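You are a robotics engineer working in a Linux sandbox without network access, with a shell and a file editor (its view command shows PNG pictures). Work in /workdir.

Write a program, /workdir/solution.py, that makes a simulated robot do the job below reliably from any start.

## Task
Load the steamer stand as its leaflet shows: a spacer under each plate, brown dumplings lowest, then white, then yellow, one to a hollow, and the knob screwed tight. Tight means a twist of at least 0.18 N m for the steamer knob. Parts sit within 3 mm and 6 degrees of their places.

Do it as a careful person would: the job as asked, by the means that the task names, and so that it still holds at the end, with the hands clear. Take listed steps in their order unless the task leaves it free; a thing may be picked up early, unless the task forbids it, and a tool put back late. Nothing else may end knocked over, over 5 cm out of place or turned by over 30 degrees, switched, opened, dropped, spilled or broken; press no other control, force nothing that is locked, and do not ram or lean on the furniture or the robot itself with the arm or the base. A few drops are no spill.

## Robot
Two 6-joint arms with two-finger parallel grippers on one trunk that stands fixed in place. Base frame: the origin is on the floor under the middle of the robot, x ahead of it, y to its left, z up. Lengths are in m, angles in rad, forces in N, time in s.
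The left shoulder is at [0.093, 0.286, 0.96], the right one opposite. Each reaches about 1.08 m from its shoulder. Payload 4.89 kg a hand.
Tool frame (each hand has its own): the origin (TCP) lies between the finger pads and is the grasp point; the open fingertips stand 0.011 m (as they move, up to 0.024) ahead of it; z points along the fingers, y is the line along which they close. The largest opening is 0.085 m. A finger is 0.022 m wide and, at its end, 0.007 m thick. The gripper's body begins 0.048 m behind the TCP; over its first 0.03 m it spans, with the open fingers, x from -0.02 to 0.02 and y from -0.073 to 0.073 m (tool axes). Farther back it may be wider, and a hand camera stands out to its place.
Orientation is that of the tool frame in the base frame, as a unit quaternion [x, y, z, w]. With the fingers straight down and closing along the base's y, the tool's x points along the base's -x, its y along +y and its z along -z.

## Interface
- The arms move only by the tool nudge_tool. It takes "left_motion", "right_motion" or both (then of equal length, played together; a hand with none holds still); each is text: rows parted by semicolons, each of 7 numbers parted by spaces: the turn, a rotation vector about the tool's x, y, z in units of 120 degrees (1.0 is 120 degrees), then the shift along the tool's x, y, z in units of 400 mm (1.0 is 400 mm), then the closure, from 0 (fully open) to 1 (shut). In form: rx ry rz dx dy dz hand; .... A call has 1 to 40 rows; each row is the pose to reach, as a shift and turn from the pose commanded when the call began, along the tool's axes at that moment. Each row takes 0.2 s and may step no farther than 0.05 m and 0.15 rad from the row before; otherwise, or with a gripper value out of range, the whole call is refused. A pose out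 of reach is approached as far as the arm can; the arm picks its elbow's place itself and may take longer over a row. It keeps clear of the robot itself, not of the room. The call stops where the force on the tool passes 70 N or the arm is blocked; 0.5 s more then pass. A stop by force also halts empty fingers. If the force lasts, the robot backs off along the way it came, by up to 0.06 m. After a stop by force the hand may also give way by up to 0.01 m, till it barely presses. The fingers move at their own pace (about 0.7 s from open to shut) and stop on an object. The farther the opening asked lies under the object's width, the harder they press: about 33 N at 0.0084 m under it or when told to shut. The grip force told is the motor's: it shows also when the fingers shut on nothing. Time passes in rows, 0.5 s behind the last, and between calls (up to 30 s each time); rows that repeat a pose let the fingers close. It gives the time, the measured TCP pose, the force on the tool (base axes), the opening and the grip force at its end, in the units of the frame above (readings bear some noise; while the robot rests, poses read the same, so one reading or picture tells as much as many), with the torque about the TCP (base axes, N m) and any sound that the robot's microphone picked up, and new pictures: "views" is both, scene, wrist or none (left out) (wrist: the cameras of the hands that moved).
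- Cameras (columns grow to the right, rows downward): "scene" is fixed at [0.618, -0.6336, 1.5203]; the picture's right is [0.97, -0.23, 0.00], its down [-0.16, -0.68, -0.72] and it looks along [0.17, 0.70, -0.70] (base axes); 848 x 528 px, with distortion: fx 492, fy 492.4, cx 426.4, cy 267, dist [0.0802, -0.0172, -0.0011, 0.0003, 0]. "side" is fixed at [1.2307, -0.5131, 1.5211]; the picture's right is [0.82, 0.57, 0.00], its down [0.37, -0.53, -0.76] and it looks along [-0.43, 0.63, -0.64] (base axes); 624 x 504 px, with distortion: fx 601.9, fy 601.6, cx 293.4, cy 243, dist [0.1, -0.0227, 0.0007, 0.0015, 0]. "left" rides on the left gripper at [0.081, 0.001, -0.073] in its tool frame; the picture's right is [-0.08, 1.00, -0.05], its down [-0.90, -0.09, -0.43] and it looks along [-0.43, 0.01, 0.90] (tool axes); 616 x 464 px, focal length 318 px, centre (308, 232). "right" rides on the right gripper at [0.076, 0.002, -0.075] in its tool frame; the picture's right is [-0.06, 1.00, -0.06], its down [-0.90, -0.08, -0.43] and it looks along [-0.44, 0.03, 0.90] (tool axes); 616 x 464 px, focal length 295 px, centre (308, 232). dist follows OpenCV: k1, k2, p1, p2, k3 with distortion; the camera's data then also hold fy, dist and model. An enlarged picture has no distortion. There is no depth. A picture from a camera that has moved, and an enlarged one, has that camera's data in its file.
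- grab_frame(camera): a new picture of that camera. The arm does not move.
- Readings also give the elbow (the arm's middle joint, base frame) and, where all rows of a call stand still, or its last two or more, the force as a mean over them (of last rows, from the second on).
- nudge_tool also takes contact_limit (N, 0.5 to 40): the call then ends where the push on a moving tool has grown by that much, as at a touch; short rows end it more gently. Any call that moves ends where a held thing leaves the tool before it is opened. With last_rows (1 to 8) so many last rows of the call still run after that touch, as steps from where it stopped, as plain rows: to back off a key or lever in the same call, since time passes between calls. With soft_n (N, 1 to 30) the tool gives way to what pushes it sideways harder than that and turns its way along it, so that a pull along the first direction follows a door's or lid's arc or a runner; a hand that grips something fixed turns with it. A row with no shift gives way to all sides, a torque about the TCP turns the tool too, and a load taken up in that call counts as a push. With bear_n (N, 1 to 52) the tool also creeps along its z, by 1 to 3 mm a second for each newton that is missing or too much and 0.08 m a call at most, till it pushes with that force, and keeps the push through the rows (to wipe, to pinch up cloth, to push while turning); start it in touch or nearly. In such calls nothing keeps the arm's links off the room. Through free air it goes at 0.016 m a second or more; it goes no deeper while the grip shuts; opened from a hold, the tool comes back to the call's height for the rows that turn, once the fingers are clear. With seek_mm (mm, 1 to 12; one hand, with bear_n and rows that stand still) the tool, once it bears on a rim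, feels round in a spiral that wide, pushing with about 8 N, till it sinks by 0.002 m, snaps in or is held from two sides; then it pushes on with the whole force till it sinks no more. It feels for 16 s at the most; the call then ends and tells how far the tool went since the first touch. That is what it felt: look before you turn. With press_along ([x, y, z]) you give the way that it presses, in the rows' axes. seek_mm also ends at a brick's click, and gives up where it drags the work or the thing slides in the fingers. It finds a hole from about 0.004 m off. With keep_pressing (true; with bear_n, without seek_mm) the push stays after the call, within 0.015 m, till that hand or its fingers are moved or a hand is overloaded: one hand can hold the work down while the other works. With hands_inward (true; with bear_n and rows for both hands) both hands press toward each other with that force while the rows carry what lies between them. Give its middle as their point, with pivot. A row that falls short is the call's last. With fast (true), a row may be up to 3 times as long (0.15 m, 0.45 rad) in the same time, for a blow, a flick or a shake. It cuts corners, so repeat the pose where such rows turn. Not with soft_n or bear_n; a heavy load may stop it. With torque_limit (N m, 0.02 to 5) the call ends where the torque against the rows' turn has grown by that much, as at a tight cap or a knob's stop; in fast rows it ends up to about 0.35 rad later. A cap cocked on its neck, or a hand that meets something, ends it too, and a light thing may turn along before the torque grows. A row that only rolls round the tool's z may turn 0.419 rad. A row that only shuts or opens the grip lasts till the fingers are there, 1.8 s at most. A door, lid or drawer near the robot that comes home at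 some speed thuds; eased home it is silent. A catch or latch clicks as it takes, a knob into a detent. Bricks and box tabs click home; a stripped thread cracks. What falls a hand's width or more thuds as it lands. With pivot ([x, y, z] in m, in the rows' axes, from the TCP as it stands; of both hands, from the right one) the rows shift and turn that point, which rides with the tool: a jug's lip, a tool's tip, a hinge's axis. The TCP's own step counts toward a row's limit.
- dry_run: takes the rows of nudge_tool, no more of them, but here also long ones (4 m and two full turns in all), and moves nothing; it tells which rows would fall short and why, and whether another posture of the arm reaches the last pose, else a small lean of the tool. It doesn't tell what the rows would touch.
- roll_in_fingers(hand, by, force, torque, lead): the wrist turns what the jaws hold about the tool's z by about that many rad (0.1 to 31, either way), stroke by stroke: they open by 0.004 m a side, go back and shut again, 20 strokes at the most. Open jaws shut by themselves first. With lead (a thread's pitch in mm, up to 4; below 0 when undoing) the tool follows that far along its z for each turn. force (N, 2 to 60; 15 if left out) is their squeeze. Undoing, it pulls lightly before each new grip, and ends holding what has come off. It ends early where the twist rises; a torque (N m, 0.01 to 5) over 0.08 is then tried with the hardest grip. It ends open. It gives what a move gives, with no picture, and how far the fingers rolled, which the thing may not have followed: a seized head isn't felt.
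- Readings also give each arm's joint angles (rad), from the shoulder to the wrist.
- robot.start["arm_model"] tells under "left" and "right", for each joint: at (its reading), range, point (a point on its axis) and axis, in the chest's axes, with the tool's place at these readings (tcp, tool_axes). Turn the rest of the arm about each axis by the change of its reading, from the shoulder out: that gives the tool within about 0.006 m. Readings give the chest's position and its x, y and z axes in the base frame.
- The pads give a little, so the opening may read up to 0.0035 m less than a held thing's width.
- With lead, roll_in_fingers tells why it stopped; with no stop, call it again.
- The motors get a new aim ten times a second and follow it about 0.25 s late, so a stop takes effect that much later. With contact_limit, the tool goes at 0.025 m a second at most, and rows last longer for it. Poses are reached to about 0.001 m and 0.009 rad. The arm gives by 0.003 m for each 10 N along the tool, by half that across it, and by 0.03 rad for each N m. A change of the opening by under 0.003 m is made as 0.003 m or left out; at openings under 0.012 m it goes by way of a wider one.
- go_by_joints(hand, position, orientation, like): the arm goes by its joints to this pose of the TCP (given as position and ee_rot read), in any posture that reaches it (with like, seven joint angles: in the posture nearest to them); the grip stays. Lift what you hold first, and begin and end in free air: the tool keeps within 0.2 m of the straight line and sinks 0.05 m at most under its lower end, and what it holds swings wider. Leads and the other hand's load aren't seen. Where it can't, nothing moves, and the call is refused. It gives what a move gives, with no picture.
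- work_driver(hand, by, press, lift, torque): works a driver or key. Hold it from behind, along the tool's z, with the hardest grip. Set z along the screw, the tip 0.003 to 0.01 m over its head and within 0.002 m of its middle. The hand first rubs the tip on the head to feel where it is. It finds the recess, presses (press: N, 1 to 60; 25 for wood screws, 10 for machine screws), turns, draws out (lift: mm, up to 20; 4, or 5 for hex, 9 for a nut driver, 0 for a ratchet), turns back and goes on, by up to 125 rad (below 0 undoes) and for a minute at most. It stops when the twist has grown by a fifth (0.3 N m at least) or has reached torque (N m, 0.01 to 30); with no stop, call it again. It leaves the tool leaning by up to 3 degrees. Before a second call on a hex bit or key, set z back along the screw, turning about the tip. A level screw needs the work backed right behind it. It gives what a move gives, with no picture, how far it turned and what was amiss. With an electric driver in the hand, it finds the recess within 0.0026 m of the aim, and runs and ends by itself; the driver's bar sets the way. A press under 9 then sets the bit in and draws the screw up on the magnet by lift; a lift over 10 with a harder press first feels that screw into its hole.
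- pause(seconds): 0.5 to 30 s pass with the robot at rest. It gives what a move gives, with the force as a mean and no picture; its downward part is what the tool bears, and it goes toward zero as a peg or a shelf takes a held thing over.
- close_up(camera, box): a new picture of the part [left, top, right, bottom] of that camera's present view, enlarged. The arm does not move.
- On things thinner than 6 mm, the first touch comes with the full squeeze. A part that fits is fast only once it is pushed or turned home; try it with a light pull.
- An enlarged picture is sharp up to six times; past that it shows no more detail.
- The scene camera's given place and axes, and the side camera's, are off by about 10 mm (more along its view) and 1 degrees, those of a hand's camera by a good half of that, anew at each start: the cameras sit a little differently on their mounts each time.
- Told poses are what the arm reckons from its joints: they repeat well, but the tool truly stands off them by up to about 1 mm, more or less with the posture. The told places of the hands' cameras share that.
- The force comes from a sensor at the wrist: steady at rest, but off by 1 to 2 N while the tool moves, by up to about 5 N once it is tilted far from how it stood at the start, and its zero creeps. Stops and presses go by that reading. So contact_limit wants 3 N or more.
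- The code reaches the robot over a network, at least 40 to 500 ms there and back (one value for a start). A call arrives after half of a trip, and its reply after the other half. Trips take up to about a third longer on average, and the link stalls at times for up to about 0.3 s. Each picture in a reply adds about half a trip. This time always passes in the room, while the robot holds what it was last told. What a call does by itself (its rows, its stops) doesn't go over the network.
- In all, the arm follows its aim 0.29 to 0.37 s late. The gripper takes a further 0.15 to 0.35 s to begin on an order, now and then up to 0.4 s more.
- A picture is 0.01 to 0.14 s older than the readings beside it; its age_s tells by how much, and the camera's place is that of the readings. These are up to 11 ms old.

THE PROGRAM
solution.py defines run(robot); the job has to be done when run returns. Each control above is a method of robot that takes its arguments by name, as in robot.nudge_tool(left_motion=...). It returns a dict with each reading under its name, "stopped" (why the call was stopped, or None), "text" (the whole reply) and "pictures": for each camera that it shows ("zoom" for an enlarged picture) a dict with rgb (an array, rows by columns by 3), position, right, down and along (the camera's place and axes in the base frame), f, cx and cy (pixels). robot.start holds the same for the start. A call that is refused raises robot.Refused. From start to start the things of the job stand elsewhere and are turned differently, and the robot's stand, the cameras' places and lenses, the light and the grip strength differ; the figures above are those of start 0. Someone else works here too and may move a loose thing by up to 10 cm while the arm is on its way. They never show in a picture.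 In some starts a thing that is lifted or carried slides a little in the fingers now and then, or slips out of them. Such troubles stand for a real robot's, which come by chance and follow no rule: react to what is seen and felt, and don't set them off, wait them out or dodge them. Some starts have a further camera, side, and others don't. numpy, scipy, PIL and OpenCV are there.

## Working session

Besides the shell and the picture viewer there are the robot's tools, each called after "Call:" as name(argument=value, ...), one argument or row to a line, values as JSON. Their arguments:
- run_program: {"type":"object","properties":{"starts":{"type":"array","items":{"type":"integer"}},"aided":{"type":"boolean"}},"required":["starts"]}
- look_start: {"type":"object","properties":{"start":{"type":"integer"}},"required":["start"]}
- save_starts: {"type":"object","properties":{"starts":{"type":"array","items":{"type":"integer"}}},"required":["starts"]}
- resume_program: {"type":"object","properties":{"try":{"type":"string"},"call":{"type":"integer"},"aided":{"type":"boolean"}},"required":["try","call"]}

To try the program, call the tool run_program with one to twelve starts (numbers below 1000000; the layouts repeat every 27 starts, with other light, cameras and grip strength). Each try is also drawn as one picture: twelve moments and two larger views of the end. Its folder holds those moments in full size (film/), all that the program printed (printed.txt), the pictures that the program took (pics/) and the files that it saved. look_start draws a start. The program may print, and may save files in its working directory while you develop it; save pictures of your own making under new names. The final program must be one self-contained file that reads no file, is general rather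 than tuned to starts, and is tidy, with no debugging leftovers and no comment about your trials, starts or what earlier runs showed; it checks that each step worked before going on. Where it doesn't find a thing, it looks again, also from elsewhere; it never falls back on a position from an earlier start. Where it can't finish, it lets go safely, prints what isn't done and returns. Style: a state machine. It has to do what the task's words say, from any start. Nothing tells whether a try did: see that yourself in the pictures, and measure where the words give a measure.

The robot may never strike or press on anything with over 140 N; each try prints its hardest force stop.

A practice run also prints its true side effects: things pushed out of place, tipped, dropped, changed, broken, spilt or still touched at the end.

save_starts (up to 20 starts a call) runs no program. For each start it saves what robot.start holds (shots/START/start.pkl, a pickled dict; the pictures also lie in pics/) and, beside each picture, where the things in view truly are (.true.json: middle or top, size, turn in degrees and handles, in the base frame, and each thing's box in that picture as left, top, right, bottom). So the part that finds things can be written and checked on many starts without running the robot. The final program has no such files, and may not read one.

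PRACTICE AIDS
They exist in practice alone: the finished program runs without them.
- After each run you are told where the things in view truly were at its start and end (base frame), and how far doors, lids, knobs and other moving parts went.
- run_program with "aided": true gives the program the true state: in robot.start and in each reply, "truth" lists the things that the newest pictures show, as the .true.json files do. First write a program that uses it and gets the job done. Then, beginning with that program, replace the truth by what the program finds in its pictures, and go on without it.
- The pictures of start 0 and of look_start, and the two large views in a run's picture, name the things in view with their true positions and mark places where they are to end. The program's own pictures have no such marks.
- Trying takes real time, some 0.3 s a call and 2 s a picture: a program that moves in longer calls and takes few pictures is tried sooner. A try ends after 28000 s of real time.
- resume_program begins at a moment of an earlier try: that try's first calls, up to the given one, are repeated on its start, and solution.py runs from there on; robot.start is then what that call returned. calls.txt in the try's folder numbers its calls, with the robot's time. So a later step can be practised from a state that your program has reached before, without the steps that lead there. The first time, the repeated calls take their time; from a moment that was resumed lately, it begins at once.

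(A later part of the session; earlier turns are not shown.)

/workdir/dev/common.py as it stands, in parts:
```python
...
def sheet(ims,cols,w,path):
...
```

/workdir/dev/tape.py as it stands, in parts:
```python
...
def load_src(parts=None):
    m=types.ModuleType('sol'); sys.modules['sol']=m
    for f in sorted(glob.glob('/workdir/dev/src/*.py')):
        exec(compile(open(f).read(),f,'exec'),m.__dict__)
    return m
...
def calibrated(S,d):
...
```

View /workdir/pics/a.png

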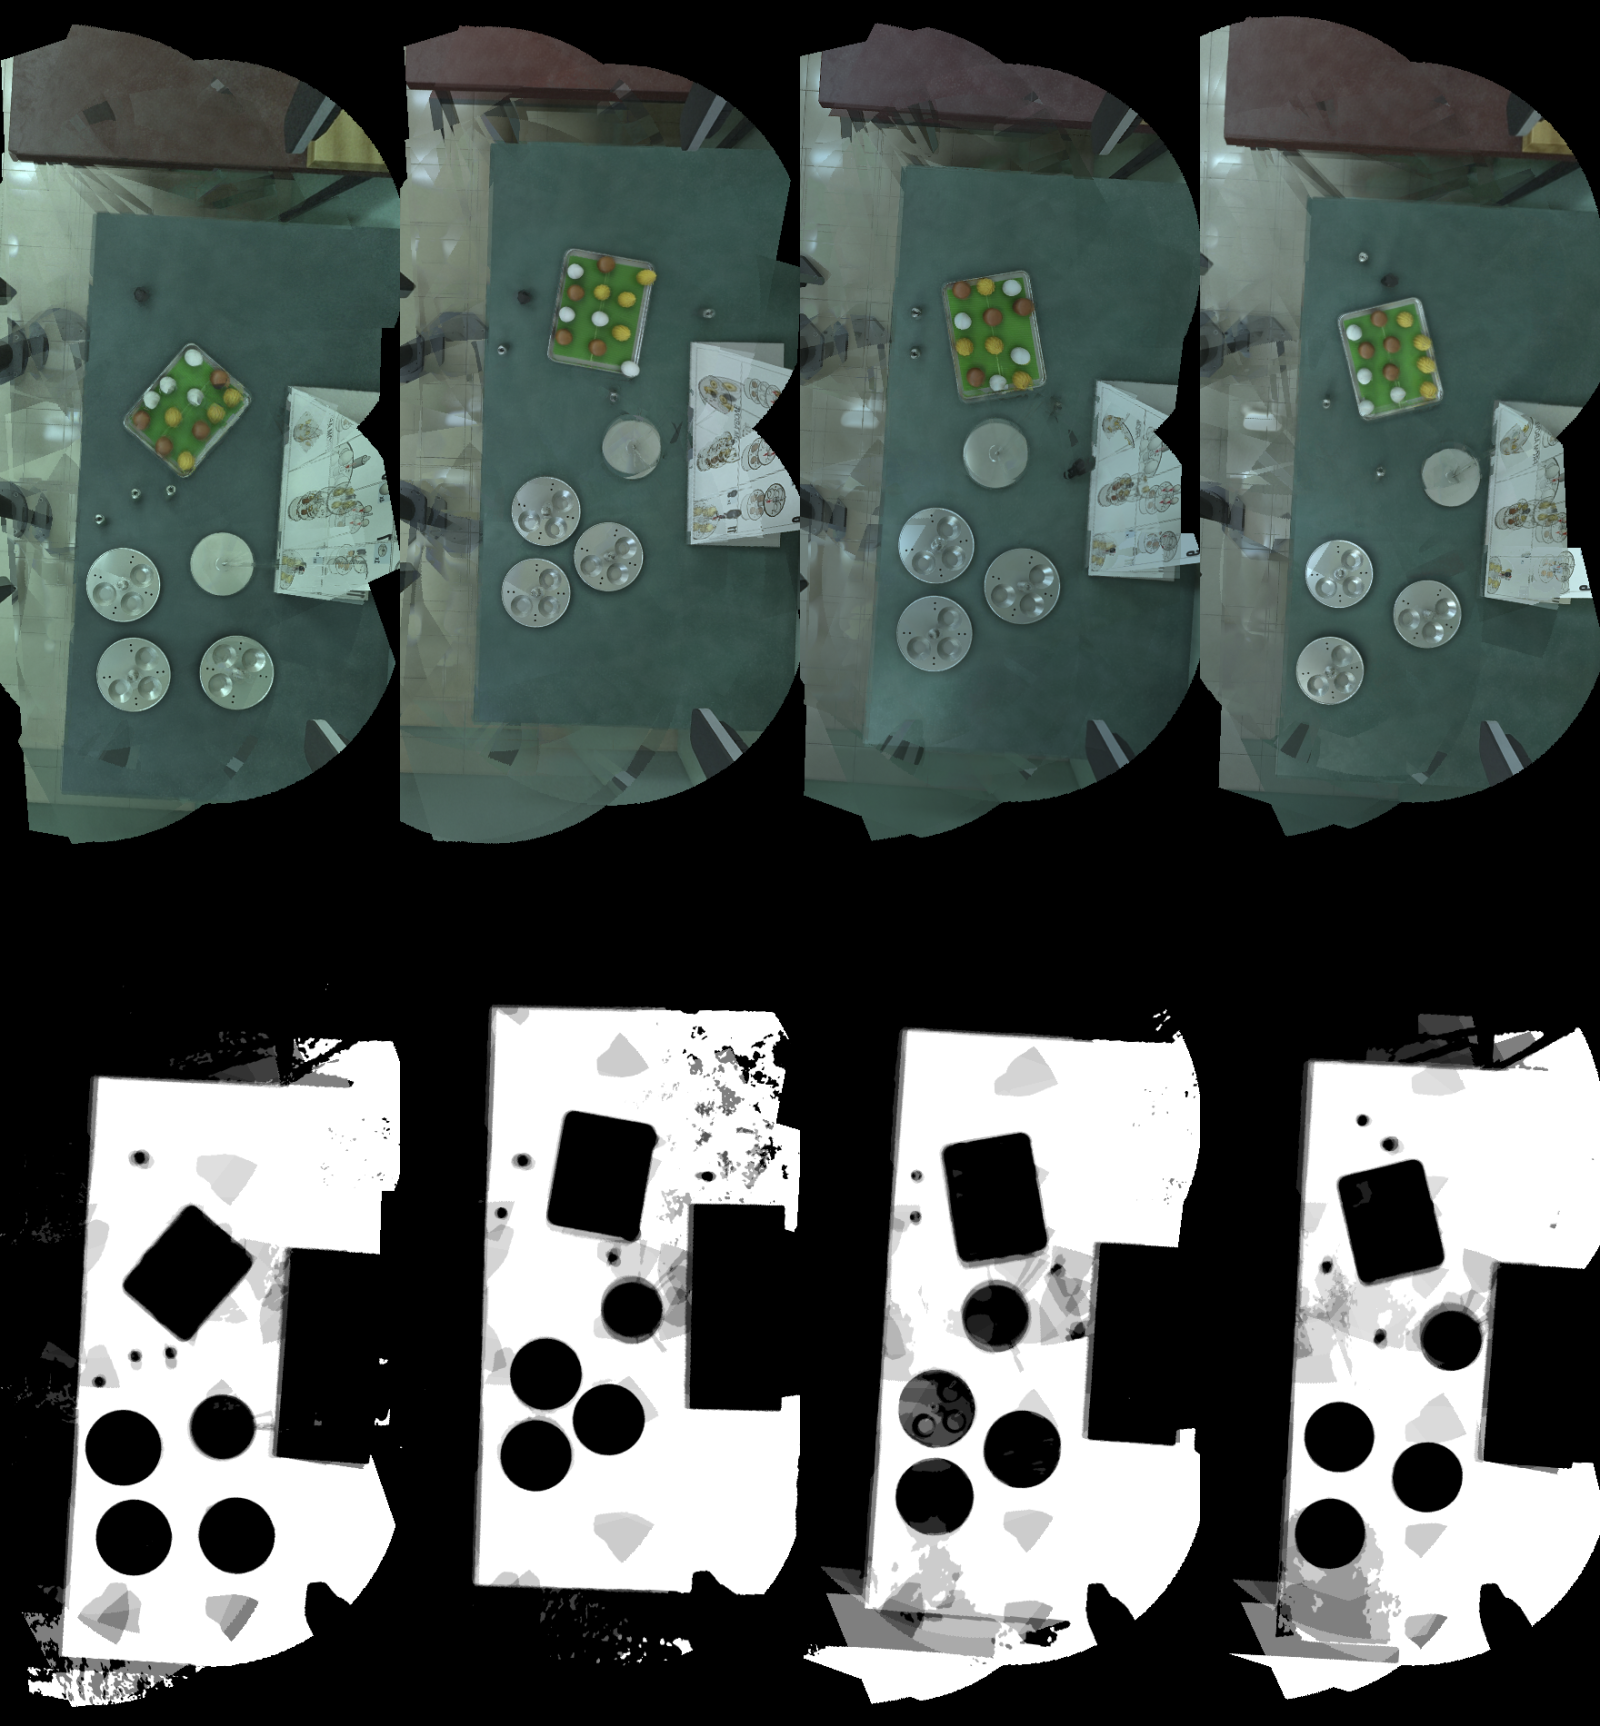

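```bash
cd /workdir; ls; ls dev dev/src runs; cat dev/src/10_arm.py
```

```text
dev
pics
runs
shots
solution.py
start0
dev:
cache
cal006.pkl
cal006j.pkl
cal1.py
cal2.py
cal3.py
common.py
e1.py
e2.py
e3.py
e4.py
e5.py
geo.py
hook.py
lib0.py
src
t1.py
tape.py

dev/src:
10_arm.py
20_cal.py

runs:
003_start6
004_start6
005_start6
006_start17
006_start41
006_start6
007_start6
008_start0
008_start15
008_start17
008_start20
008_start24
008_start3
008_start5
008_start7
"""Loads the steamer stand: spacer, plate and four dumplings, three times over, then the knob.

Lengths are in metres and angles in radians unless a name says otherwise.
"""
import itertools

import cv2
import numpy as np
from scipy import ndimage
from scipy.optimize import least_squares
from scipy.spatial.transform import Rotation

MM = 0.001
DEG = np.pi / 180
UP = np.array([0.0, 0.0, 1.0])


class Setback(Exception):
    """A step did not work out, but may be tried again."""


class GiveUp(Exception):
    """The job cannot be finished."""


# ---------------------------------------------------------------- geometry

def norm(v):
    return np.linalg.norm(v, axis=-1)


def unit(v):
    return v / np.maximum(norm(v), 1e-12)[..., None]


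def level(v):
    return v * (1, 1, 0)


def wrap(angle, period=2 * np.pi):
    return (angle + period / 2) % period - period / 2


def heading(angle):
    return np.stack([np.cos(angle), np.sin(angle), np.zeros_like(angle)], -1)


def bearing(v):
    return np.arctan2(v[..., 1], v[..., 0])


def turn(vector):
    return Rotation.from_rotvec(vector).as_matrix()


def angle_between(a, b):
    return np.arccos(np.clip(a @ b, -1, 1))


def swing(a, b):
    """The shortest rotation that takes direction a to direction b."""
    axis = np.cross(a, b)
    if norm(axis) < 1e-9:
        axis = np.cross(a, np.eye(3)[np.argmin(np.abs(a))])
    return turn(unit(axis) * angle_between(a, b))


def attitude(yaw, lean=0.0, roll=0.0):
    """Tool axes: the fingers point down and, by lean, toward yaw; the camera is behind them."""
    (cy, cl, cr), (sy, sl, sr) = np.cos([yaw, lean, roll]), np.sin([yaw, lean, roll])
    return (np.array([[cy, -sy, 0], [sy, cy, 0], [0, 0, 1]])
            @ np.array([[cl, 0, -sl], [0, 1, 0], [sl, 0, cl]])
            @ np.array([[-1, 0, 0], [0, cr, sr], [0, sr, -cr]]))


def attitude_angles(axes):
    return np.array([bearing(-axes[:, 0]), np.arcsin(np.clip(-axes[2, 0], -1, 1)),
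                     np.arctan2(axes[2, 1], -axes[2, 2])])


def apply_homography(matrix, points):
    mapped = points @ matrix[:, :2].T + matrix[:, 2]
    return mapped[..., :2] / mapped[..., 2:]


class Pose:
    """A place and three axes."""

    def __init__(self, at, axes=np.eye(3)):
        self.at, self.axes = np.array(at, float), np.array(axes, float)

    def __matmul__(self, other):
        return Pose(self.at + self.axes @ other.at, self.axes @ other.axes)

    def inverse(self):
        return Pose(-self.axes.T @ self.at, self.axes.T)

    def map(self, points):
        return points @ self.axes.T + self.at

    def shifted(self, by):
        return Pose(self.at + by, self.axes)

    def at_height(self, z):
        return self.shifted(UP * (z - self.at[2]))

    def turned(self, rotation, about):
        return Pose(about + rotation @ (self.at - about), rotation @ self.axes)

    @property
    def axis(self):
        return self.axes[:, 2]

    @property
    def tilt(self):
        return angle_between(self.axis, UP)


# ---------------------------------------------------------------- arms and cameras

FULL_GAP = 0.0852
UPPER_ARM, FOREARM, WRIST_SIDE, WRIST_LINK, TOOL_LENGTH = 0.425, 0.392, 0.1339, 0.1, 0.242
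PICTURE_SIZE = np.array([616, 464])


def fingertip(gap):
    """How far the fingertips stand ahead of the TCP at this opening."""
    return np.sqrt(0.0572 ** 2 - (gap / 2 - 0.0064) ** 2) - 0.0333


class Picture:
    """A hand camera's picture. Pixel centres lie at whole numbers."""

    def __init__(self, arm, data):
        self.arm, self.rgb = arm, np.ascontiguousarray(data["rgb"])
        self.focal, self.centre = data["f"], np.array([data["cx"], data["cy"]]) - 0.5
        left, _, right = np.linalg.svd(np.stack([data["right"], data["down"], data["along"]], 1))
        self.told = Pose(data["position"], left @ right)
        self.told_tool, self.gap = arm.told_pose(), arm.gap()
        self.joints = arm.joint_lines(self.told_tool)
        self.correct()

    def correct(self):
        """Places the camera by the arm's present calibration."""
        self.pose = self.arm.deviation(self.joints) @ self.told @ self.arm.mount_error

    @property
    def tool(self):
        return self.pose @ self.arm.mount.inverse()

    def project(self, points):
        seen = (points - self.pose.at) @ self.pose.axes
        return self.focal * seen[..., :2] / np.maximum(seen[..., 2:], 1e-3) + self.centre

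    def rays(self, pixels):
        flat = (np.asarray(pixels, float) - self.centre) / self.focal
        return flat @ self.pose.axes[:, :2].T + self.pose.axis

    def on_level(self, pixels, z):
        rays = self.rays(pixels)
        return self.pose.at + rays * (z - self.pose.at[2]) / np.minimum(rays[..., 2:], -1e-3)

    def pixels_per_metre(self, point):
        return self.focal / max((point - self.pose.at) @ self.pose.axis, 1e-3)

    def shows(self, points, margin=0):
        pixels = self.project(points)
        return np.all((pixels > margin) & (pixels < np.array(self.rgb.shape[1::-1]) - 1 - margin), -1)

    def homography(self, z, pose=None):
        """From (x, y) on the level z to pixels."""
        pose = pose or self.pose
        lens = np.array([[self.focal, 0, self.centre[0]], [0, self.focal, self.centre[1]], [0, 0, 1]])
        return lens @ pose.axes.T @ np.column_stack([np.eye(3)[:, :2], UP * z - pose.at])


class Arm:
    """One arm with its gripper and camera. Poses given to it and by it are calibrated ones."""

    def __init__(self, body, name):
        self.body, self.name = body, name
        self.side = 1 if name == "left" else -1
        start = body.robot.start
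        self.base = np.array(start["chest position"]) + start["arm_model"][name]["point"][0]
        self.joint_errors, self.mount_error = np.zeros(5), Pose(np.zeros(3))
        self.opening = self.gap()
        self.lens = Picture(self, start["pictures"][name])
        self.mount = self.lens.told_tool.inverse() @ self.lens.told

    def reading(self, name):
        return self.body.readings[f"{self.name}_{name}"]

    def gap(self):
        return self.reading("finger_gap")

    def squeeze(self):
        return self.reading("finger_force")

    def force(self):
        return np.array(self.body.readings.get(f"{self.name}_mean force", self.reading("ft_force")))

    def told_pose(self):
        return Pose(self.reading("position"), Rotation.from_quat(self.reading("ee_rot")).as_matrix())

    def pose(self):
        told = self.told_pose()
        return self.deviation(self.joint_lines(told)) @ told

    def azimuth(self, pose):
        offset = pose.at - TOOL_LENGTH * pose.axis - self.base
        return bearing(offset) + self.side * np.arcsin(min(WRIST_SIDE / norm(offset[:2]), 1))

    def joint_lines(self, pose):
        """A point on each of the first five joints' axes, and those axes."""
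        outward = heading(self.azimuth(pose))
        across = np.array([-outward[1], outward[0], 0])
        link = unit(np.cross(pose.axis, across))
        flange = pose.at - TOOL_LENGTH * pose.axis
        wrist = flange - WRIST_LINK * link + self.side * WRIST_SIDE * across
        span = norm(wrist - self.base)
        rise = np.arctan2(wrist[2] - self.base[2], (wrist - self.base) @ outward) + np.arccos(
            min((span ** 2 + UPPER_ARM ** 2 - FOREARM ** 2) / (2 * span * UPPER_ARM), 1))
        elbow = self.base + UPPER_ARM * (np.cos(rise) * outward + np.sin(rise) * UP)
        return (np.array([self.base, self.base, elbow, wrist, flange]),
                np.array([UP, across, across, across, link]))

    def deviation(self, joint_lines):
        """What the joints' zero errors do to the hand in this posture."""
        points, axes = joint_lines
        return Pose(self.joint_errors @ np.cross(points, axes), turn(self.joint_errors @ axes))

    def reaches(self, pose, reserve=0.006):
        points, axes = self.joint_lines(pose)
        return (0.25 < norm(points[3] - self.base) < UPPER_ARM + FOREARM - reserve
                and angle_between(-pose.axes[:, 0], axes[4]) < 165 * DEG
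                and abs(pose.axis @ axes[1]) < 0.9)

    def coordinates(self, pose):
        """Place and attitude angles, with the yaw counted within the wrist's range."""
        angles, azimuth = attitude_angles(pose.axes), self.azimuth(pose)
        angles[0] = azimuth + wrap(angles[0] - azimuth)
        return np.r_[pose.at, angles]

    def path(self, waypoints, step):
        poses, here = [], self.coordinates(self.pose())
        for waypoint in waypoints:
            change = self.coordinates(waypoint) - here
            count = int(np.ceil(max(norm(change[:3]) / step, norm(change[3:]) / 0.13, 1)))
            for i in range(1, count + 1):
                values = here + change * i / count
                poses.append(Pose(values[:3], attitude(*values[3:])))
            here = here + change
        return poses

    def rows(self, poses):
        origin, closure = self.pose().inverse(), np.clip(1 - self.opening / FULL_GAP, 0, 1)
        steps = [origin @ pose for pose in poses]
        return "; ".join(" ".join(f"{value:.6f}" for value in (
            *Rotation.from_matrix(step.axes).as_rotvec() / (120 * DEG), *step.at / 0.4, closure))
            for step in steps)

    def move(self, *waypoints, opening=None, **options):
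        """Goes through the waypoints; returns why it stopped short, or None."""
        if opening is not None:
            self.opening = opening
        return self.body.move({self: waypoints}, **options)

    def set_opening(self, opening):
        self.move(self.pose(), opening=opening)

    def rest(self):
        """Stands still for a moment; returns the mean force on the tool."""
        self.move(self.pose(), settle=3)
        return self.force()

    def picture(self):
        return Picture(self, self.body.robot.grab_frame(camera=self.name)["pictures"][self.name])

    def close_up(self, point, radius):
        """An enlarged picture of the ball of that radius about the point."""
        seen = (self.pose() @ self.mount).inverse().map(point)
        depth = max(seen[2], 0.02)
        half = max(self.lens.focal * radius * norm(seen) / depth ** 2, PICTURE_SIZE[1] / 12)
        half = half * PICTURE_SIZE / PICTURE_SIZE[1]
        if half[1] > 0.45 * PICTURE_SIZE[1]:
            return self.picture()
        middle = np.clip(self.lens.focal * seen[:2] / depth + self.lens.centre, half, PICTURE_SIZE - half)
        box = [int(round(value)) for value in (*middle - half, *middle + half)]
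        return Picture(self, self.body.robot.close_up(camera=self.name, box=box)["pictures"]["zoom"])


class Body:
    """The link to the robot, with its newest readings."""

    def __init__(self, robot):
        self.robot, self.readings = robot, robot.start
        self.left, self.right = self.arms = Arm(self, "left"), Arm(self, "right")

    def other(self, arm):
        return self.right if arm is self.left else self.left

    def call(self, control, **arguments):
        self.readings = getattr(self.robot, control)(**arguments)
        return self.readings["stopped"]

    def move(self, waypoints, step=0.045, settle=0, **options):
        """Moves one arm or both; returns why they stopped short, or None."""
        paths = {arm: arm.path(points, step) for arm, points in waypoints.items()}
        length = max(map(len, paths.values())) + settle
        for first in range(0, length, 40):
            part = range(first, min(first + 40, length))
            motions = {f"{arm.name}_motion": arm.rows([path[min(i, len(path) - 1)] for i in part])
                       for arm, path in paths.items()}
            stopped = self.call("nudge_tool", **motions, **options)
            if stopped:
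                return stopped
        return None
```

```bash
cd /workdir/dev; cat src/20_cal.py; cat e5.py hook.py tape.py common.py t1.py
```

```text
# ---------------------------------------------------------------- calibration on the table's grain

class Grid:
    """A raster over the ground within the arms' reach: columns along x, rows along y."""
    LOW, HIGH = np.array([0.42, -0.95]), np.array([1.3, 0.95])

    def __init__(self, cell):
        self.cell = cell
        self.size = tuple(int(n) for n in np.round((self.HIGH - self.LOW) / cell))
        self.to_ground = np.array([[cell, 0, self.LOW[0]], [0, cell, self.LOW[1]], [0, 0, 1]])

    def places(self):
        return np.stack(np.meshgrid(*map(np.arange, self.size)), -1) * self.cell + self.LOW

    def index(self, points):
        cells = np.round((points[..., :2] - self.LOW) / self.cell).astype(int)
        cells = np.clip(cells, 0, np.array(self.size) - 1)
        return cells[..., 1], cells[..., 0]

    def from_above(self, picture, layer, z):
        """A layer of a picture as it would lie on the level z; zero where it is not seen."""
        matrix = picture.homography(z) @ self.to_ground
        flat = cv2.warpPerspective(layer.astype(np.float32), matrix, self.size,
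                                   flags=cv2.INTER_LINEAR | cv2.WARP_INVERSE_MAP)
        columns, rows = np.arange(self.size[0]), np.arange(self.size[1])[:, None]
        flat[matrix[2, 0] * columns + matrix[2, 1] * rows + matrix[2, 2] < 0.02] = 0
        return flat


def pixel_grid(picture):
    return np.stack(np.meshgrid(*map(np.arange, picture.rgb.shape[1::-1])), -1)


def tones(picture, blur=1.0):
    """Per pixel, as logarithms: brightness, and green and blue over red."""
    logs = np.log(cv2.GaussianBlur(picture.rgb.astype(np.float32), (0, 0), blur) + 6)
    return logs.mean(2), logs[..., 1:] - logs[..., :1]


def table_mask(picture, z):
    """The pixels that have the hue which is most common before the robot."""
    hue = tones(picture, 1.5)[1]
    ground = picture.on_level(pixel_grid(picture), z)
    ahead = (ground[..., 0] > 0.6) & (ground[..., 0] < 1.05) & (np.abs(ground[..., 1]) < 0.6)
    counts, edges, _ = np.histogram2d(*hue[ahead].T, 100, [[-1, 1], [-1, 1]])
    peak = np.unravel_index(cv2.GaussianBlur(counts, (0, 0), 1.5).argmax(), counts.shape)
    return norm(hue - (edges[list(peak)] + 0.01)) < 0.1


def table_grain(picture, grid, z):
    """The table's fine mottle from above, and where it is seen."""
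    near = norm(picture.on_level(pixel_grid(picture), z) - picture.pose.at) < 0.7
    mask = cv2.erode((table_mask(picture, z) & near).astype(np.uint8), np.ones((7, 7)), borderValue=0)
    seen = (grid.from_above(picture, mask, z) > 0.99).astype(np.float32)
    flat = grid.from_above(picture, np.log(picture.rgb.mean(2) + 6), z) * seen
    fine, coarse = (cv2.GaussianBlur(flat, (0, 0), s) / (cv2.GaussianBlur(seen, (0, 0), s) + 1e-6)
                    for s in (1.2, 5))
    return np.clip(fine - coarse, -0.04, 0.04) * seen, seen


def table_height_by_parallax(first, second, guess):
    """The table's height from two pictures taken a level shift apart."""
    grid = Grid(1.5 * MM)
    spectra = [np.fft.rfft2(table_grain(picture, grid, guess)[0]) for picture in (first, second)]
    match = np.fft.irfft2(spectra[1] * spectra[0].conj(), grid.size[::-1])
    match = ndimage.maximum_filter(match, 5, mode="wrap")
    eye, shift = first.pose.at[2], (second.pose.at - first.pose.at)[:2]
    heights = guess + np.arange(-0.15, 0.15, MM)
    cells = np.round(np.outer((guess - heights) / (eye - heights), shift) / grid.cell).astype(int)
    scores = match[cells[:, 1], cells[:, 0]]
    return np.median(heights[scores == scores.max()])


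def match_grain(pictures, z, search):
    """Pixels that show the same spot of the table: (picture, picture, pixels, pixels) for each pair."""
    grid, half = Grid(MM), 24
    grains = [table_grain(picture, grid, z) for picture in pictures]
    whole = [cv2.blur(seen, (2 * half, 2 * half))[::40, ::40] > 0.9 for _, seen in grains]
    pairs = []
    for i, j in itertools.combinations(range(len(pictures)), 2):
        spots, wide, found = np.argwhere(whole[i] & whole[j]) * 40, half + search, []
        spots = spots[np.all((spots >= wide) & (spots < np.array(grid.size[::-1]) - wide), 1)]
        for v, u in spots[::len(spots) // 40 + 1]:
            score = cv2.matchTemplate(grains[j][0][v - wide:v + wide + 1, u - wide:u + wide + 1],
                                      grains[i][0][v - half:v + half + 1, u - half:u + half + 1],
                                      cv2.TM_CCOEFF_NORMED)
            _, best, _, (a, b) = cv2.minMaxLoc(score)
            if best > 0.4 and 0 < min(a, b) and max(a, b) < 2 * search:
                found.append((u, v, u + a - search + peak_offset(*score[b, a - 1:a + 2]),
                              v + b - search + peak_offset(*score[b - 1:b + 2, a])))
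        if len(found) > 3:
            found = np.array(found)
            pairs.append((i, j, *(apply_homography(pictures[k].homography(z) @ grid.to_ground, cells)
                                  for k, cells in ((i, found[:, :2]), (j, found[:, 2:])))))
    return pairs


def peak_offset(before, peak, after):
    return 0.5 * (before - after) / np.minimum(before - 2 * peak + after, -1e-9)


def calibrate(arms, pictures, z):
    """Fits the cameras' mounts and the joints' zeros; returns the table's height and the misfit."""
    arm_spread = np.r_[6 * MM, 6 * MM, 10 * MM, [0.012] * 3, [0.002] * 5]
    picture_spread = np.r_[[0.15 * MM] * 3, [0.0004] * 3]

    def adopt(values):
        for arm, errors in zip(arms, values[1:23].reshape(2, 11) * arm_spread):
            arm.mount_error, arm.joint_errors = Pose(errors[:3], turn(errors[3:6])), errors[6:]
        for picture in pictures:
            picture.correct()
        return z + values[0] * 0.03

    def spots(values):
        """Where the matched pixels fall on the table, as seen in the first and the second picture."""
        height = adopt(values)
        back = np.linalg.inv([picture.homography(height, picture.pose @ Pose(jitter[:3], turn(jitter[3:])))
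                              for picture, jitter in zip(pictures, values[23:].reshape(-1, 6) * picture_spread)])
        mapped = np.einsum("snij,snj->sni", back[source][..., :2], pixels) + back[source][..., 2]
        return mapped[..., :2] / mapped[..., 2:]

    def misses(values):
        return np.subtract(*spots(values))

    def slopes(values):
        matrix, steps = np.zeros((source.shape[1], 2, len(values))), 1e-3 * np.eye(len(values))
        present, rows = spots(values), np.arange(source.shape[1])
        for k in range(23):
            matrix[:, :, k] = np.subtract(*(spots(values + steps[k]) - present))
        for k in range(23, 29):
            first, second = spots(values + steps[k::6].sum(0)) - present
            matrix[rows, :, k + 6 * source[0]], matrix[rows, :, k + 6 * source[1]] = first, -second
        return matrix / 1e-3

    values = np.zeros(23 + 6 * len(pictures))
    for search, tolerances in ((30, (30, 10, 3, 1)), (5, (1, 0.5, 0.3, 0.3))):
        pairs = match_grain(pictures, adopt(values), search)
        if len(pairs) < len(pictures):
            raise Setback("the table's grain is not seen in enough pictures")
        source = np.concatenate([np.full((len(a), 2), (i, j)) for i, j, a, _ in pairs]).T
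        pixels = np.concatenate([np.stack(pair[2:]) for pair in pairs], 1)
        for tolerance in np.array(tolerances) * MM:
            miss = misses(values)
            weights = 1 / np.hypot(tolerance, norm(miss))[:, None]
            matrix = (slopes(values) * weights[..., None]).reshape(-1, len(values))
            values -= np.linalg.solve(matrix.T @ matrix + np.eye(len(values)),
                                      matrix.T @ (miss * weights).ravel() + values)
    misfit = np.median(norm(misses(values)))
    for arm in arms:
        mounts = [p.told_tool.inverse() @ p.told for p in pictures if p.arm is arm]
        arm.mount = Pose(np.mean([m.at for m in mounts], 0),
                         Rotation.from_matrix([m.axes for m in mounts]).mean().as_matrix()) @ arm.mount_error
    return adopt(values), misfit

def run(robot):
    robot=Tap(robot); body=Body(robot); pics=[]
    def view(x,y,z,yaw,lean):
        W={a:[Pose([x,a.side*y,z],attitude(a.side*yaw*DEG,lean*DEG))] for a in body.arms}
        log([a.reaches(w[0]) for a,w in W.items()],body.move(W,settle=2),[(a.pose().at-w[0].at) for a,w in W.items()])
        pics.extend(a.picture() for a in body.arms)
    view(0.68,0.28,1.10,0,-10); view(0.68,0.48,1.10,0,-10)
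    zs=[table_height_by_parallax(pics[k],pics[k+2],0.77) for k in(0,1)]; z=np.mean(zs); log(zs)
    for x,y,h,yaw,lean in [(0.62,0.45,0.28,30,20),(0.88,0.45,0.34,90,-10),(0.75,0.33,0.30,140,0),(0.80,0.25,0.28,-25,36),(0.70,0.2,0.30,-65,5),(0.88,0.25,0.34,-110,-10)]:
        view(x,y,z+h,yaw,lean)
    t=_time.time(); log(calibrate(body.arms,pics,z),robot.truth[0]['foot_top_z'],_time.time()-t)
    for a in body.arms: log(a.mount_error.at,a.joint_errors)
    for a in body.arms:
        a.set_opening(0.02); a.close_up(a.pose().at,0.03)

# ======================= dev hook
import pickle as _pk, time as _time, sys as _sys
np.set_printoptions(precision=4, suppress=True, linewidth=200)
_LOG=open('log.txt','w')
def log(*a):
    print(*a,file=_LOG); _LOG.flush()
class Tap:
    """records every call and reply"""
    def __init__(s,r):
        s._r=r; s.start=r.start; s.Refused=r.Refused; s._f=open('tape.pkl','wb'); s.n=0; s.truth=r.start.get('truth'); s._dump('start',{},r.start)
    def _dump(s,name,kw,rep):
        rep=dict(rep)
        if rep.get('pictures'): rep['pictures']={k:{a:b for a,b in p.items() if a!='rgb'} for k,p in rep['pictures'].items()}
        _pk.dump((s.n,name,kw,rep),s._f); s._f.flush()
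    def __getattr__(s,name):
        def f(**kw):
            rep=getattr(s._r,name)(**kw); s.n+=1; s._dump(name,kw,rep)
            if rep.get('truth'): s.truth=rep['truth']
            extra=[x[:150] for x in rep['text'].split('\n') if not x.startswith(('left_','right_','time_s','chest','left joints','right joints','taken')) and 'times; it has' not in x]
            if extra: log('   #%d %s t=%s:'%(s.n,name,rep.get('time_s')),' | '.join(x.split('; the commanded')[0] for x in extra))
            return rep
        return f
from common import *
import types,sys
def load_src(parts=None):
    m=types.ModuleType('sol'); sys.modules['sol']=m
    for f in sorted(glob.glob('/workdir/dev/src/*.py')):
        exec(compile(open(f).read(),f,'exec'),m.__dict__)
    return m
def read_tape(d):
    T=[];f=open(d+'/tape.pkl','rb')
    while True:
        try: T.append(pickle.load(f))
        except Exception: break
    files=sorted((x for x in glob.glob(d+'/pics/*.png') if not os.path.basename(x).startswith('000_')),key=lambda x:int(os.path.basename(x).split('_')[0]))
    k=0
    for n,name,kw,rep in T:
        for c,p in (rep.get('pictures') or {}).items():
            if name=='start': p['file']=f'{d}/pics/000_{c}.png'
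            else:
                while k<len(files) and not files[k].endswith(f'_{c}.png'): k+=1
                p['file']=files[k] if k<len(files) else None;k+=1
    return T
def withrgb(p): return dict(p,rgb=cv2.imread(p['file'])[...,::-1])
def offline(S,d):
    """body + list of (n, Picture maker)"""
    T=read_tape(d); st=dict(T[0][3]); st['pictures']={c:withrgb(p) for c,p in st['pictures'].items()}
    body=S.Body(types.SimpleNamespace(start=st)); P={}; rd=st
    for n,name,kw,rep in T[1:]:
        if 'left_position' in rep: rd=rep
        if rep.get('pictures') and 'camera' in kw:
            def mk(rd=rd,kw=kw,rep=rep):
                body.readings=rd; p=S.Picture(getattr(body,kw['camera']),withrgb(list(rep['pictures'].values())[0])); p.truth=rep.get('truth'); return p
            P[n]=mk
    return body,P,T
def calibrated(S,d):
    body,P,T=offline(S,d); pics=[P[n]() for n in sorted(P)[:16]]; c=f'/workdir/dev/cache/{os.path.basename(d)}.pkl'
    if not os.path.exists(c):
        z=np.mean([S.table_height_by_parallax(pics[k],pics[k+2],0.77) for k in(0,1)]); z,e=S.calibrate(body.arms,pics,z)
        pickle.dump((z,[(a.mount_error,a.joint_errors,a.mount) for a in body.arms]),open(c,'wb'))
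    z,A=pickle.load(open(c,'rb'))
    for a,v in zip(body.arms,A): a.mount_error,a.joint_errors,a.mount=v
    for p in pics: p.correct()
    return body,pics,z,P,T
import json,glob,pickle,numpy as np,cv2,os
def truth(s):
    T={}
    for f in glob.glob(f'/workdir/shots/{s}/pics/*.true.json'):
        for t in json.load(open(f))['things']:
            k=(t['name'],tuple(t.get('centre',t.get('top',[]))))
            T[k]=t
    return list(T.values())
def start(s): return pickle.load(open(f'/workdir/shots/{s}/start.pkl','rb'))
def sheet(ims,cols,w,path):
    out=[]
    h=max(int(i.shape[0]*w/i.shape[1]) for i in ims)
    for i in ims:
        r=cv2.resize(i,(w,int(i.shape[0]*w/i.shape[1])),interpolation=cv2.INTER_AREA)
        if r.ndim==2: r=np.dstack([r]*3)
        c=np.zeros((h,w,3),np.uint8);c[:r.shape[0]]=r;out.append(c)
    while len(out)%cols: out.append(np.zeros((h,w,3),np.uint8))
    cv2.imwrite(path,np.vstack([np.hstack(out[i:i+cols]) for i in range(0,len(out),cols)]))
from scipy.spatial.transform import Rotation as Rot
np.set_printoptions(precision=4, suppress=True, linewidth=160)
def last(k=-1): return sorted(glob.glob('/workdir/runs/*'))[k]
def pk(d,pat='*'): return [pickle.load(open(f,'rb')) for f in sorted(glob.glob(f'{d}/p{pat}.pkl'))]
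def bgr(p): return np.ascontiguousarray(p['rgb'][...,::-1])
def proj(c,P):
    d=np.asarray(P)-c['position']; z=d@c['along']
    return np.stack([c['f']*(d@c['right'])/z+c['cx'],c['f']*(d@c['down'])/z+c['cy']],-1)
def gam(im,g=0.6): return (255*(im/255.)**g).astype(np.uint8)
def line(im,U,col=(0,255,255)): cv2.polylines(im,[np.round(np.asarray(U)*16).astype(np.int32)],False,col,1,cv2.LINE_AA,4)
from tape import *
import time
S=load_src();ims=[]
for d in sorted(glob.glob('/workdir/runs/008_*')):
    t=time.time();body,pics,z,P,T=calibrated(S,d);print(d[-8:],round(z,4),body.left.mount_error.at,'%.1f'%(time.time()-t))
    g=S.Grid(0.002);L=[];N=[]
    for p in pics:
        m=S.table_mask(p,z);lg=np.log(p.rgb.astype(np.float32)+6);lg-=np.median(lg[m],0)
        seen=g.from_above(p,S.norm(p.on_level(S.pixel_grid(p),z)-p.pose.at)<0.62,z+0.014)>0.99
        w=g.from_above(p,lg,z+0.014);w[~seen]=np.nan;L.append(w)
        w=g.from_above(p,m,z+0.014);w[~seen]=np.nan;N.append(w)
    if len(ims)<8:
        ims.append(np.clip(np.exp(np.nan_to_num(np.nanmedian(L,0),nan=-5))*[60,85,80],0,255).astype(np.uint8)[...,::-1]); ims.append((np.nan_to_num(np.nanmean(N,0))*255).astype(np.uint8))
sheet(ims[::2]+ims[1::2],4,400,'/workdir/pics/a.png')
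```

View /workdir/start0/pics/000_scene.png

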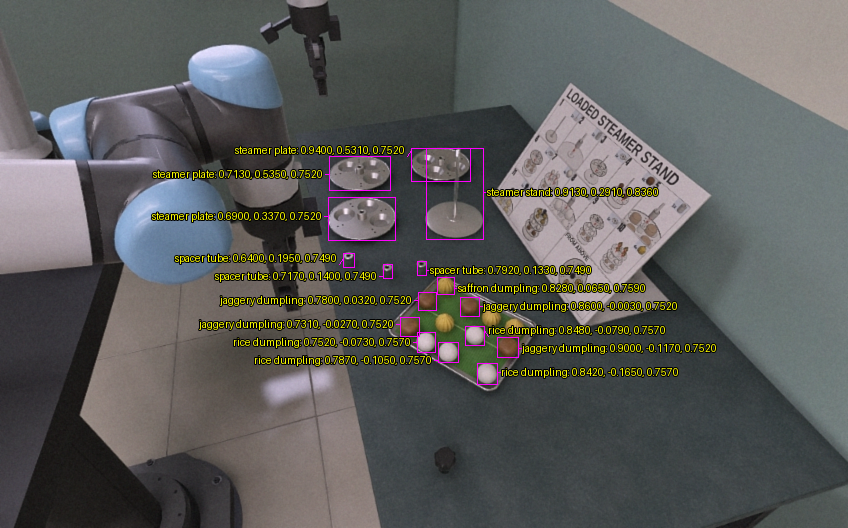

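```bash
cd /workdir/dev; cat > t2.py <<'E'
from tape import *
S=load_src()
d='/workdir/runs/008_start3'
body,pics,z,P,T=calibrated(S,d)
sheet([np.ascontiguousarray(p.rgb[...,::-1]) for p in pics],4,480,'/workdir/pics/a.png')
for t in T[0][3]['truth']: print(t)
E
python t2.py
```

```text
{'name': 'steamer stand', 'centre': [0.713, -0.12, 0.833], 'size': [0.134, 0.134, 0.189], 'yaw': 115.0, 'tilt': 0, 'foot_top_z': [0.738, 0.928]}
{'name': 'spacer tube', 'centre': [0.79, -0.582, 0.75], 'size': [0.02, 0.02, 0.024], 'yaw': 111.0, 'tilt': 0, 'foot_top_z': [0.738, 0.762]}
{'name': 'steamer plate', 'centre': [0.764, 0.118, 0.753], 'size': [0.155, 0.155, 0.03], 'yaw': -71.0, 'tilt': 0, 'foot_top_z': [0.738, 0.768]}
{'name': 'jaggery dumpling', 'centre': [0.892, -0.28, 0.753], 'size': [0.036, 0.036, 0.022], 'yaw': -139.0, 'tilt': 0, 'foot_top_z': [0.742, 0.764]}
{'name': 'jaggery dumpling', 'centre': [0.75, -0.37, 0.753], 'size': [0.036, 0.036, 0.022], 'yaw': 133.0, 'tilt': 0, 'foot_top_z': [0.742, 0.764]}
{'name': 'jaggery dumpling', 'centre': [0.898, -0.336, 0.753], 'size': [0.036, 0.036, 0.022], 'yaw': 113.0, 'tilt': 0, 'foot_top_z': [0.742, 0.764]}
{'name': 'jaggery dumpling', 'centre': [0.827, -0.291, 0.753], 'size': [0.036, 0.036, 0.022], 'yaw': -97.0, 'tilt': 0, 'foot_top_z': [0.742, 0.764]}
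{'name': 'spacer tube', 'centre': [0.982, -0.331, 0.75], 'size': [0.02, 0.02, 0.024], 'yaw': 151.0, 'tilt': 0, 'foot_top_z': [0.738, 0.762]}
{'name': 'steamer plate', 'centre': [0.89, 0.358, 0.753], 'size': [0.155, 0.155, 0.03], 'yaw': 41.0, 'tilt': 0, 'foot_top_z': [0.738, 0.768]}
{'name': 'rice dumpling', 'centre': [0.741, -0.485, 0.758], 'size': [0.034, 0.034, 0.031], 'yaw': 126.0, 'tilt': 0, 'foot_top_z': [0.742, 0.773]}
{'name': 'rice dumpling', 'centre': [0.828, -0.364, 0.758], 'size': [0.034, 0.034, 0.031], 'yaw': -22.0, 'tilt': 0, 'foot_top_z': [0.742, 0.773]}
{'name': 'rice dumpling', 'centre': [0.807, -0.418, 0.758], 'size': [0.034, 0.034, 0.031], 'yaw': -148.0, 'tilt': 0, 'foot_top_z': [0.742, 0.773]}
{'name': 'rice dumpling', 'centre': [0.798, -0.466, 0.758], 'size': [0.034, 0.034, 0.031], 'yaw': -87.0, 'tilt': 0, 'foot_top_z': [0.742, 0.773]}
{'name': 'spacer tube', 'centre': [0.897, -0.142, 0.75], 'size': [0.02, 0.02, 0.024], 'yaw': -152.0, 'tilt': 0, 'foot_top_z': [0.738, 0.762]}
{'name': 'steamer plate', 'centre': [1.004, 0.172, 0.753], 'size': [0.155, 0.155, 0.03], 'yaw': 160.0, 'tilt': 0, 'foot_top_z': [0.738, 0.768]}
{'name': 'saffron dumpling', 'centre': [0.741, -0.295, 0.76], 'size': [0.036, 0.036, 0.036], 'yaw': 12.0, 'tilt': 0, 'foot_top_z': [0.742, 0.778]}
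```

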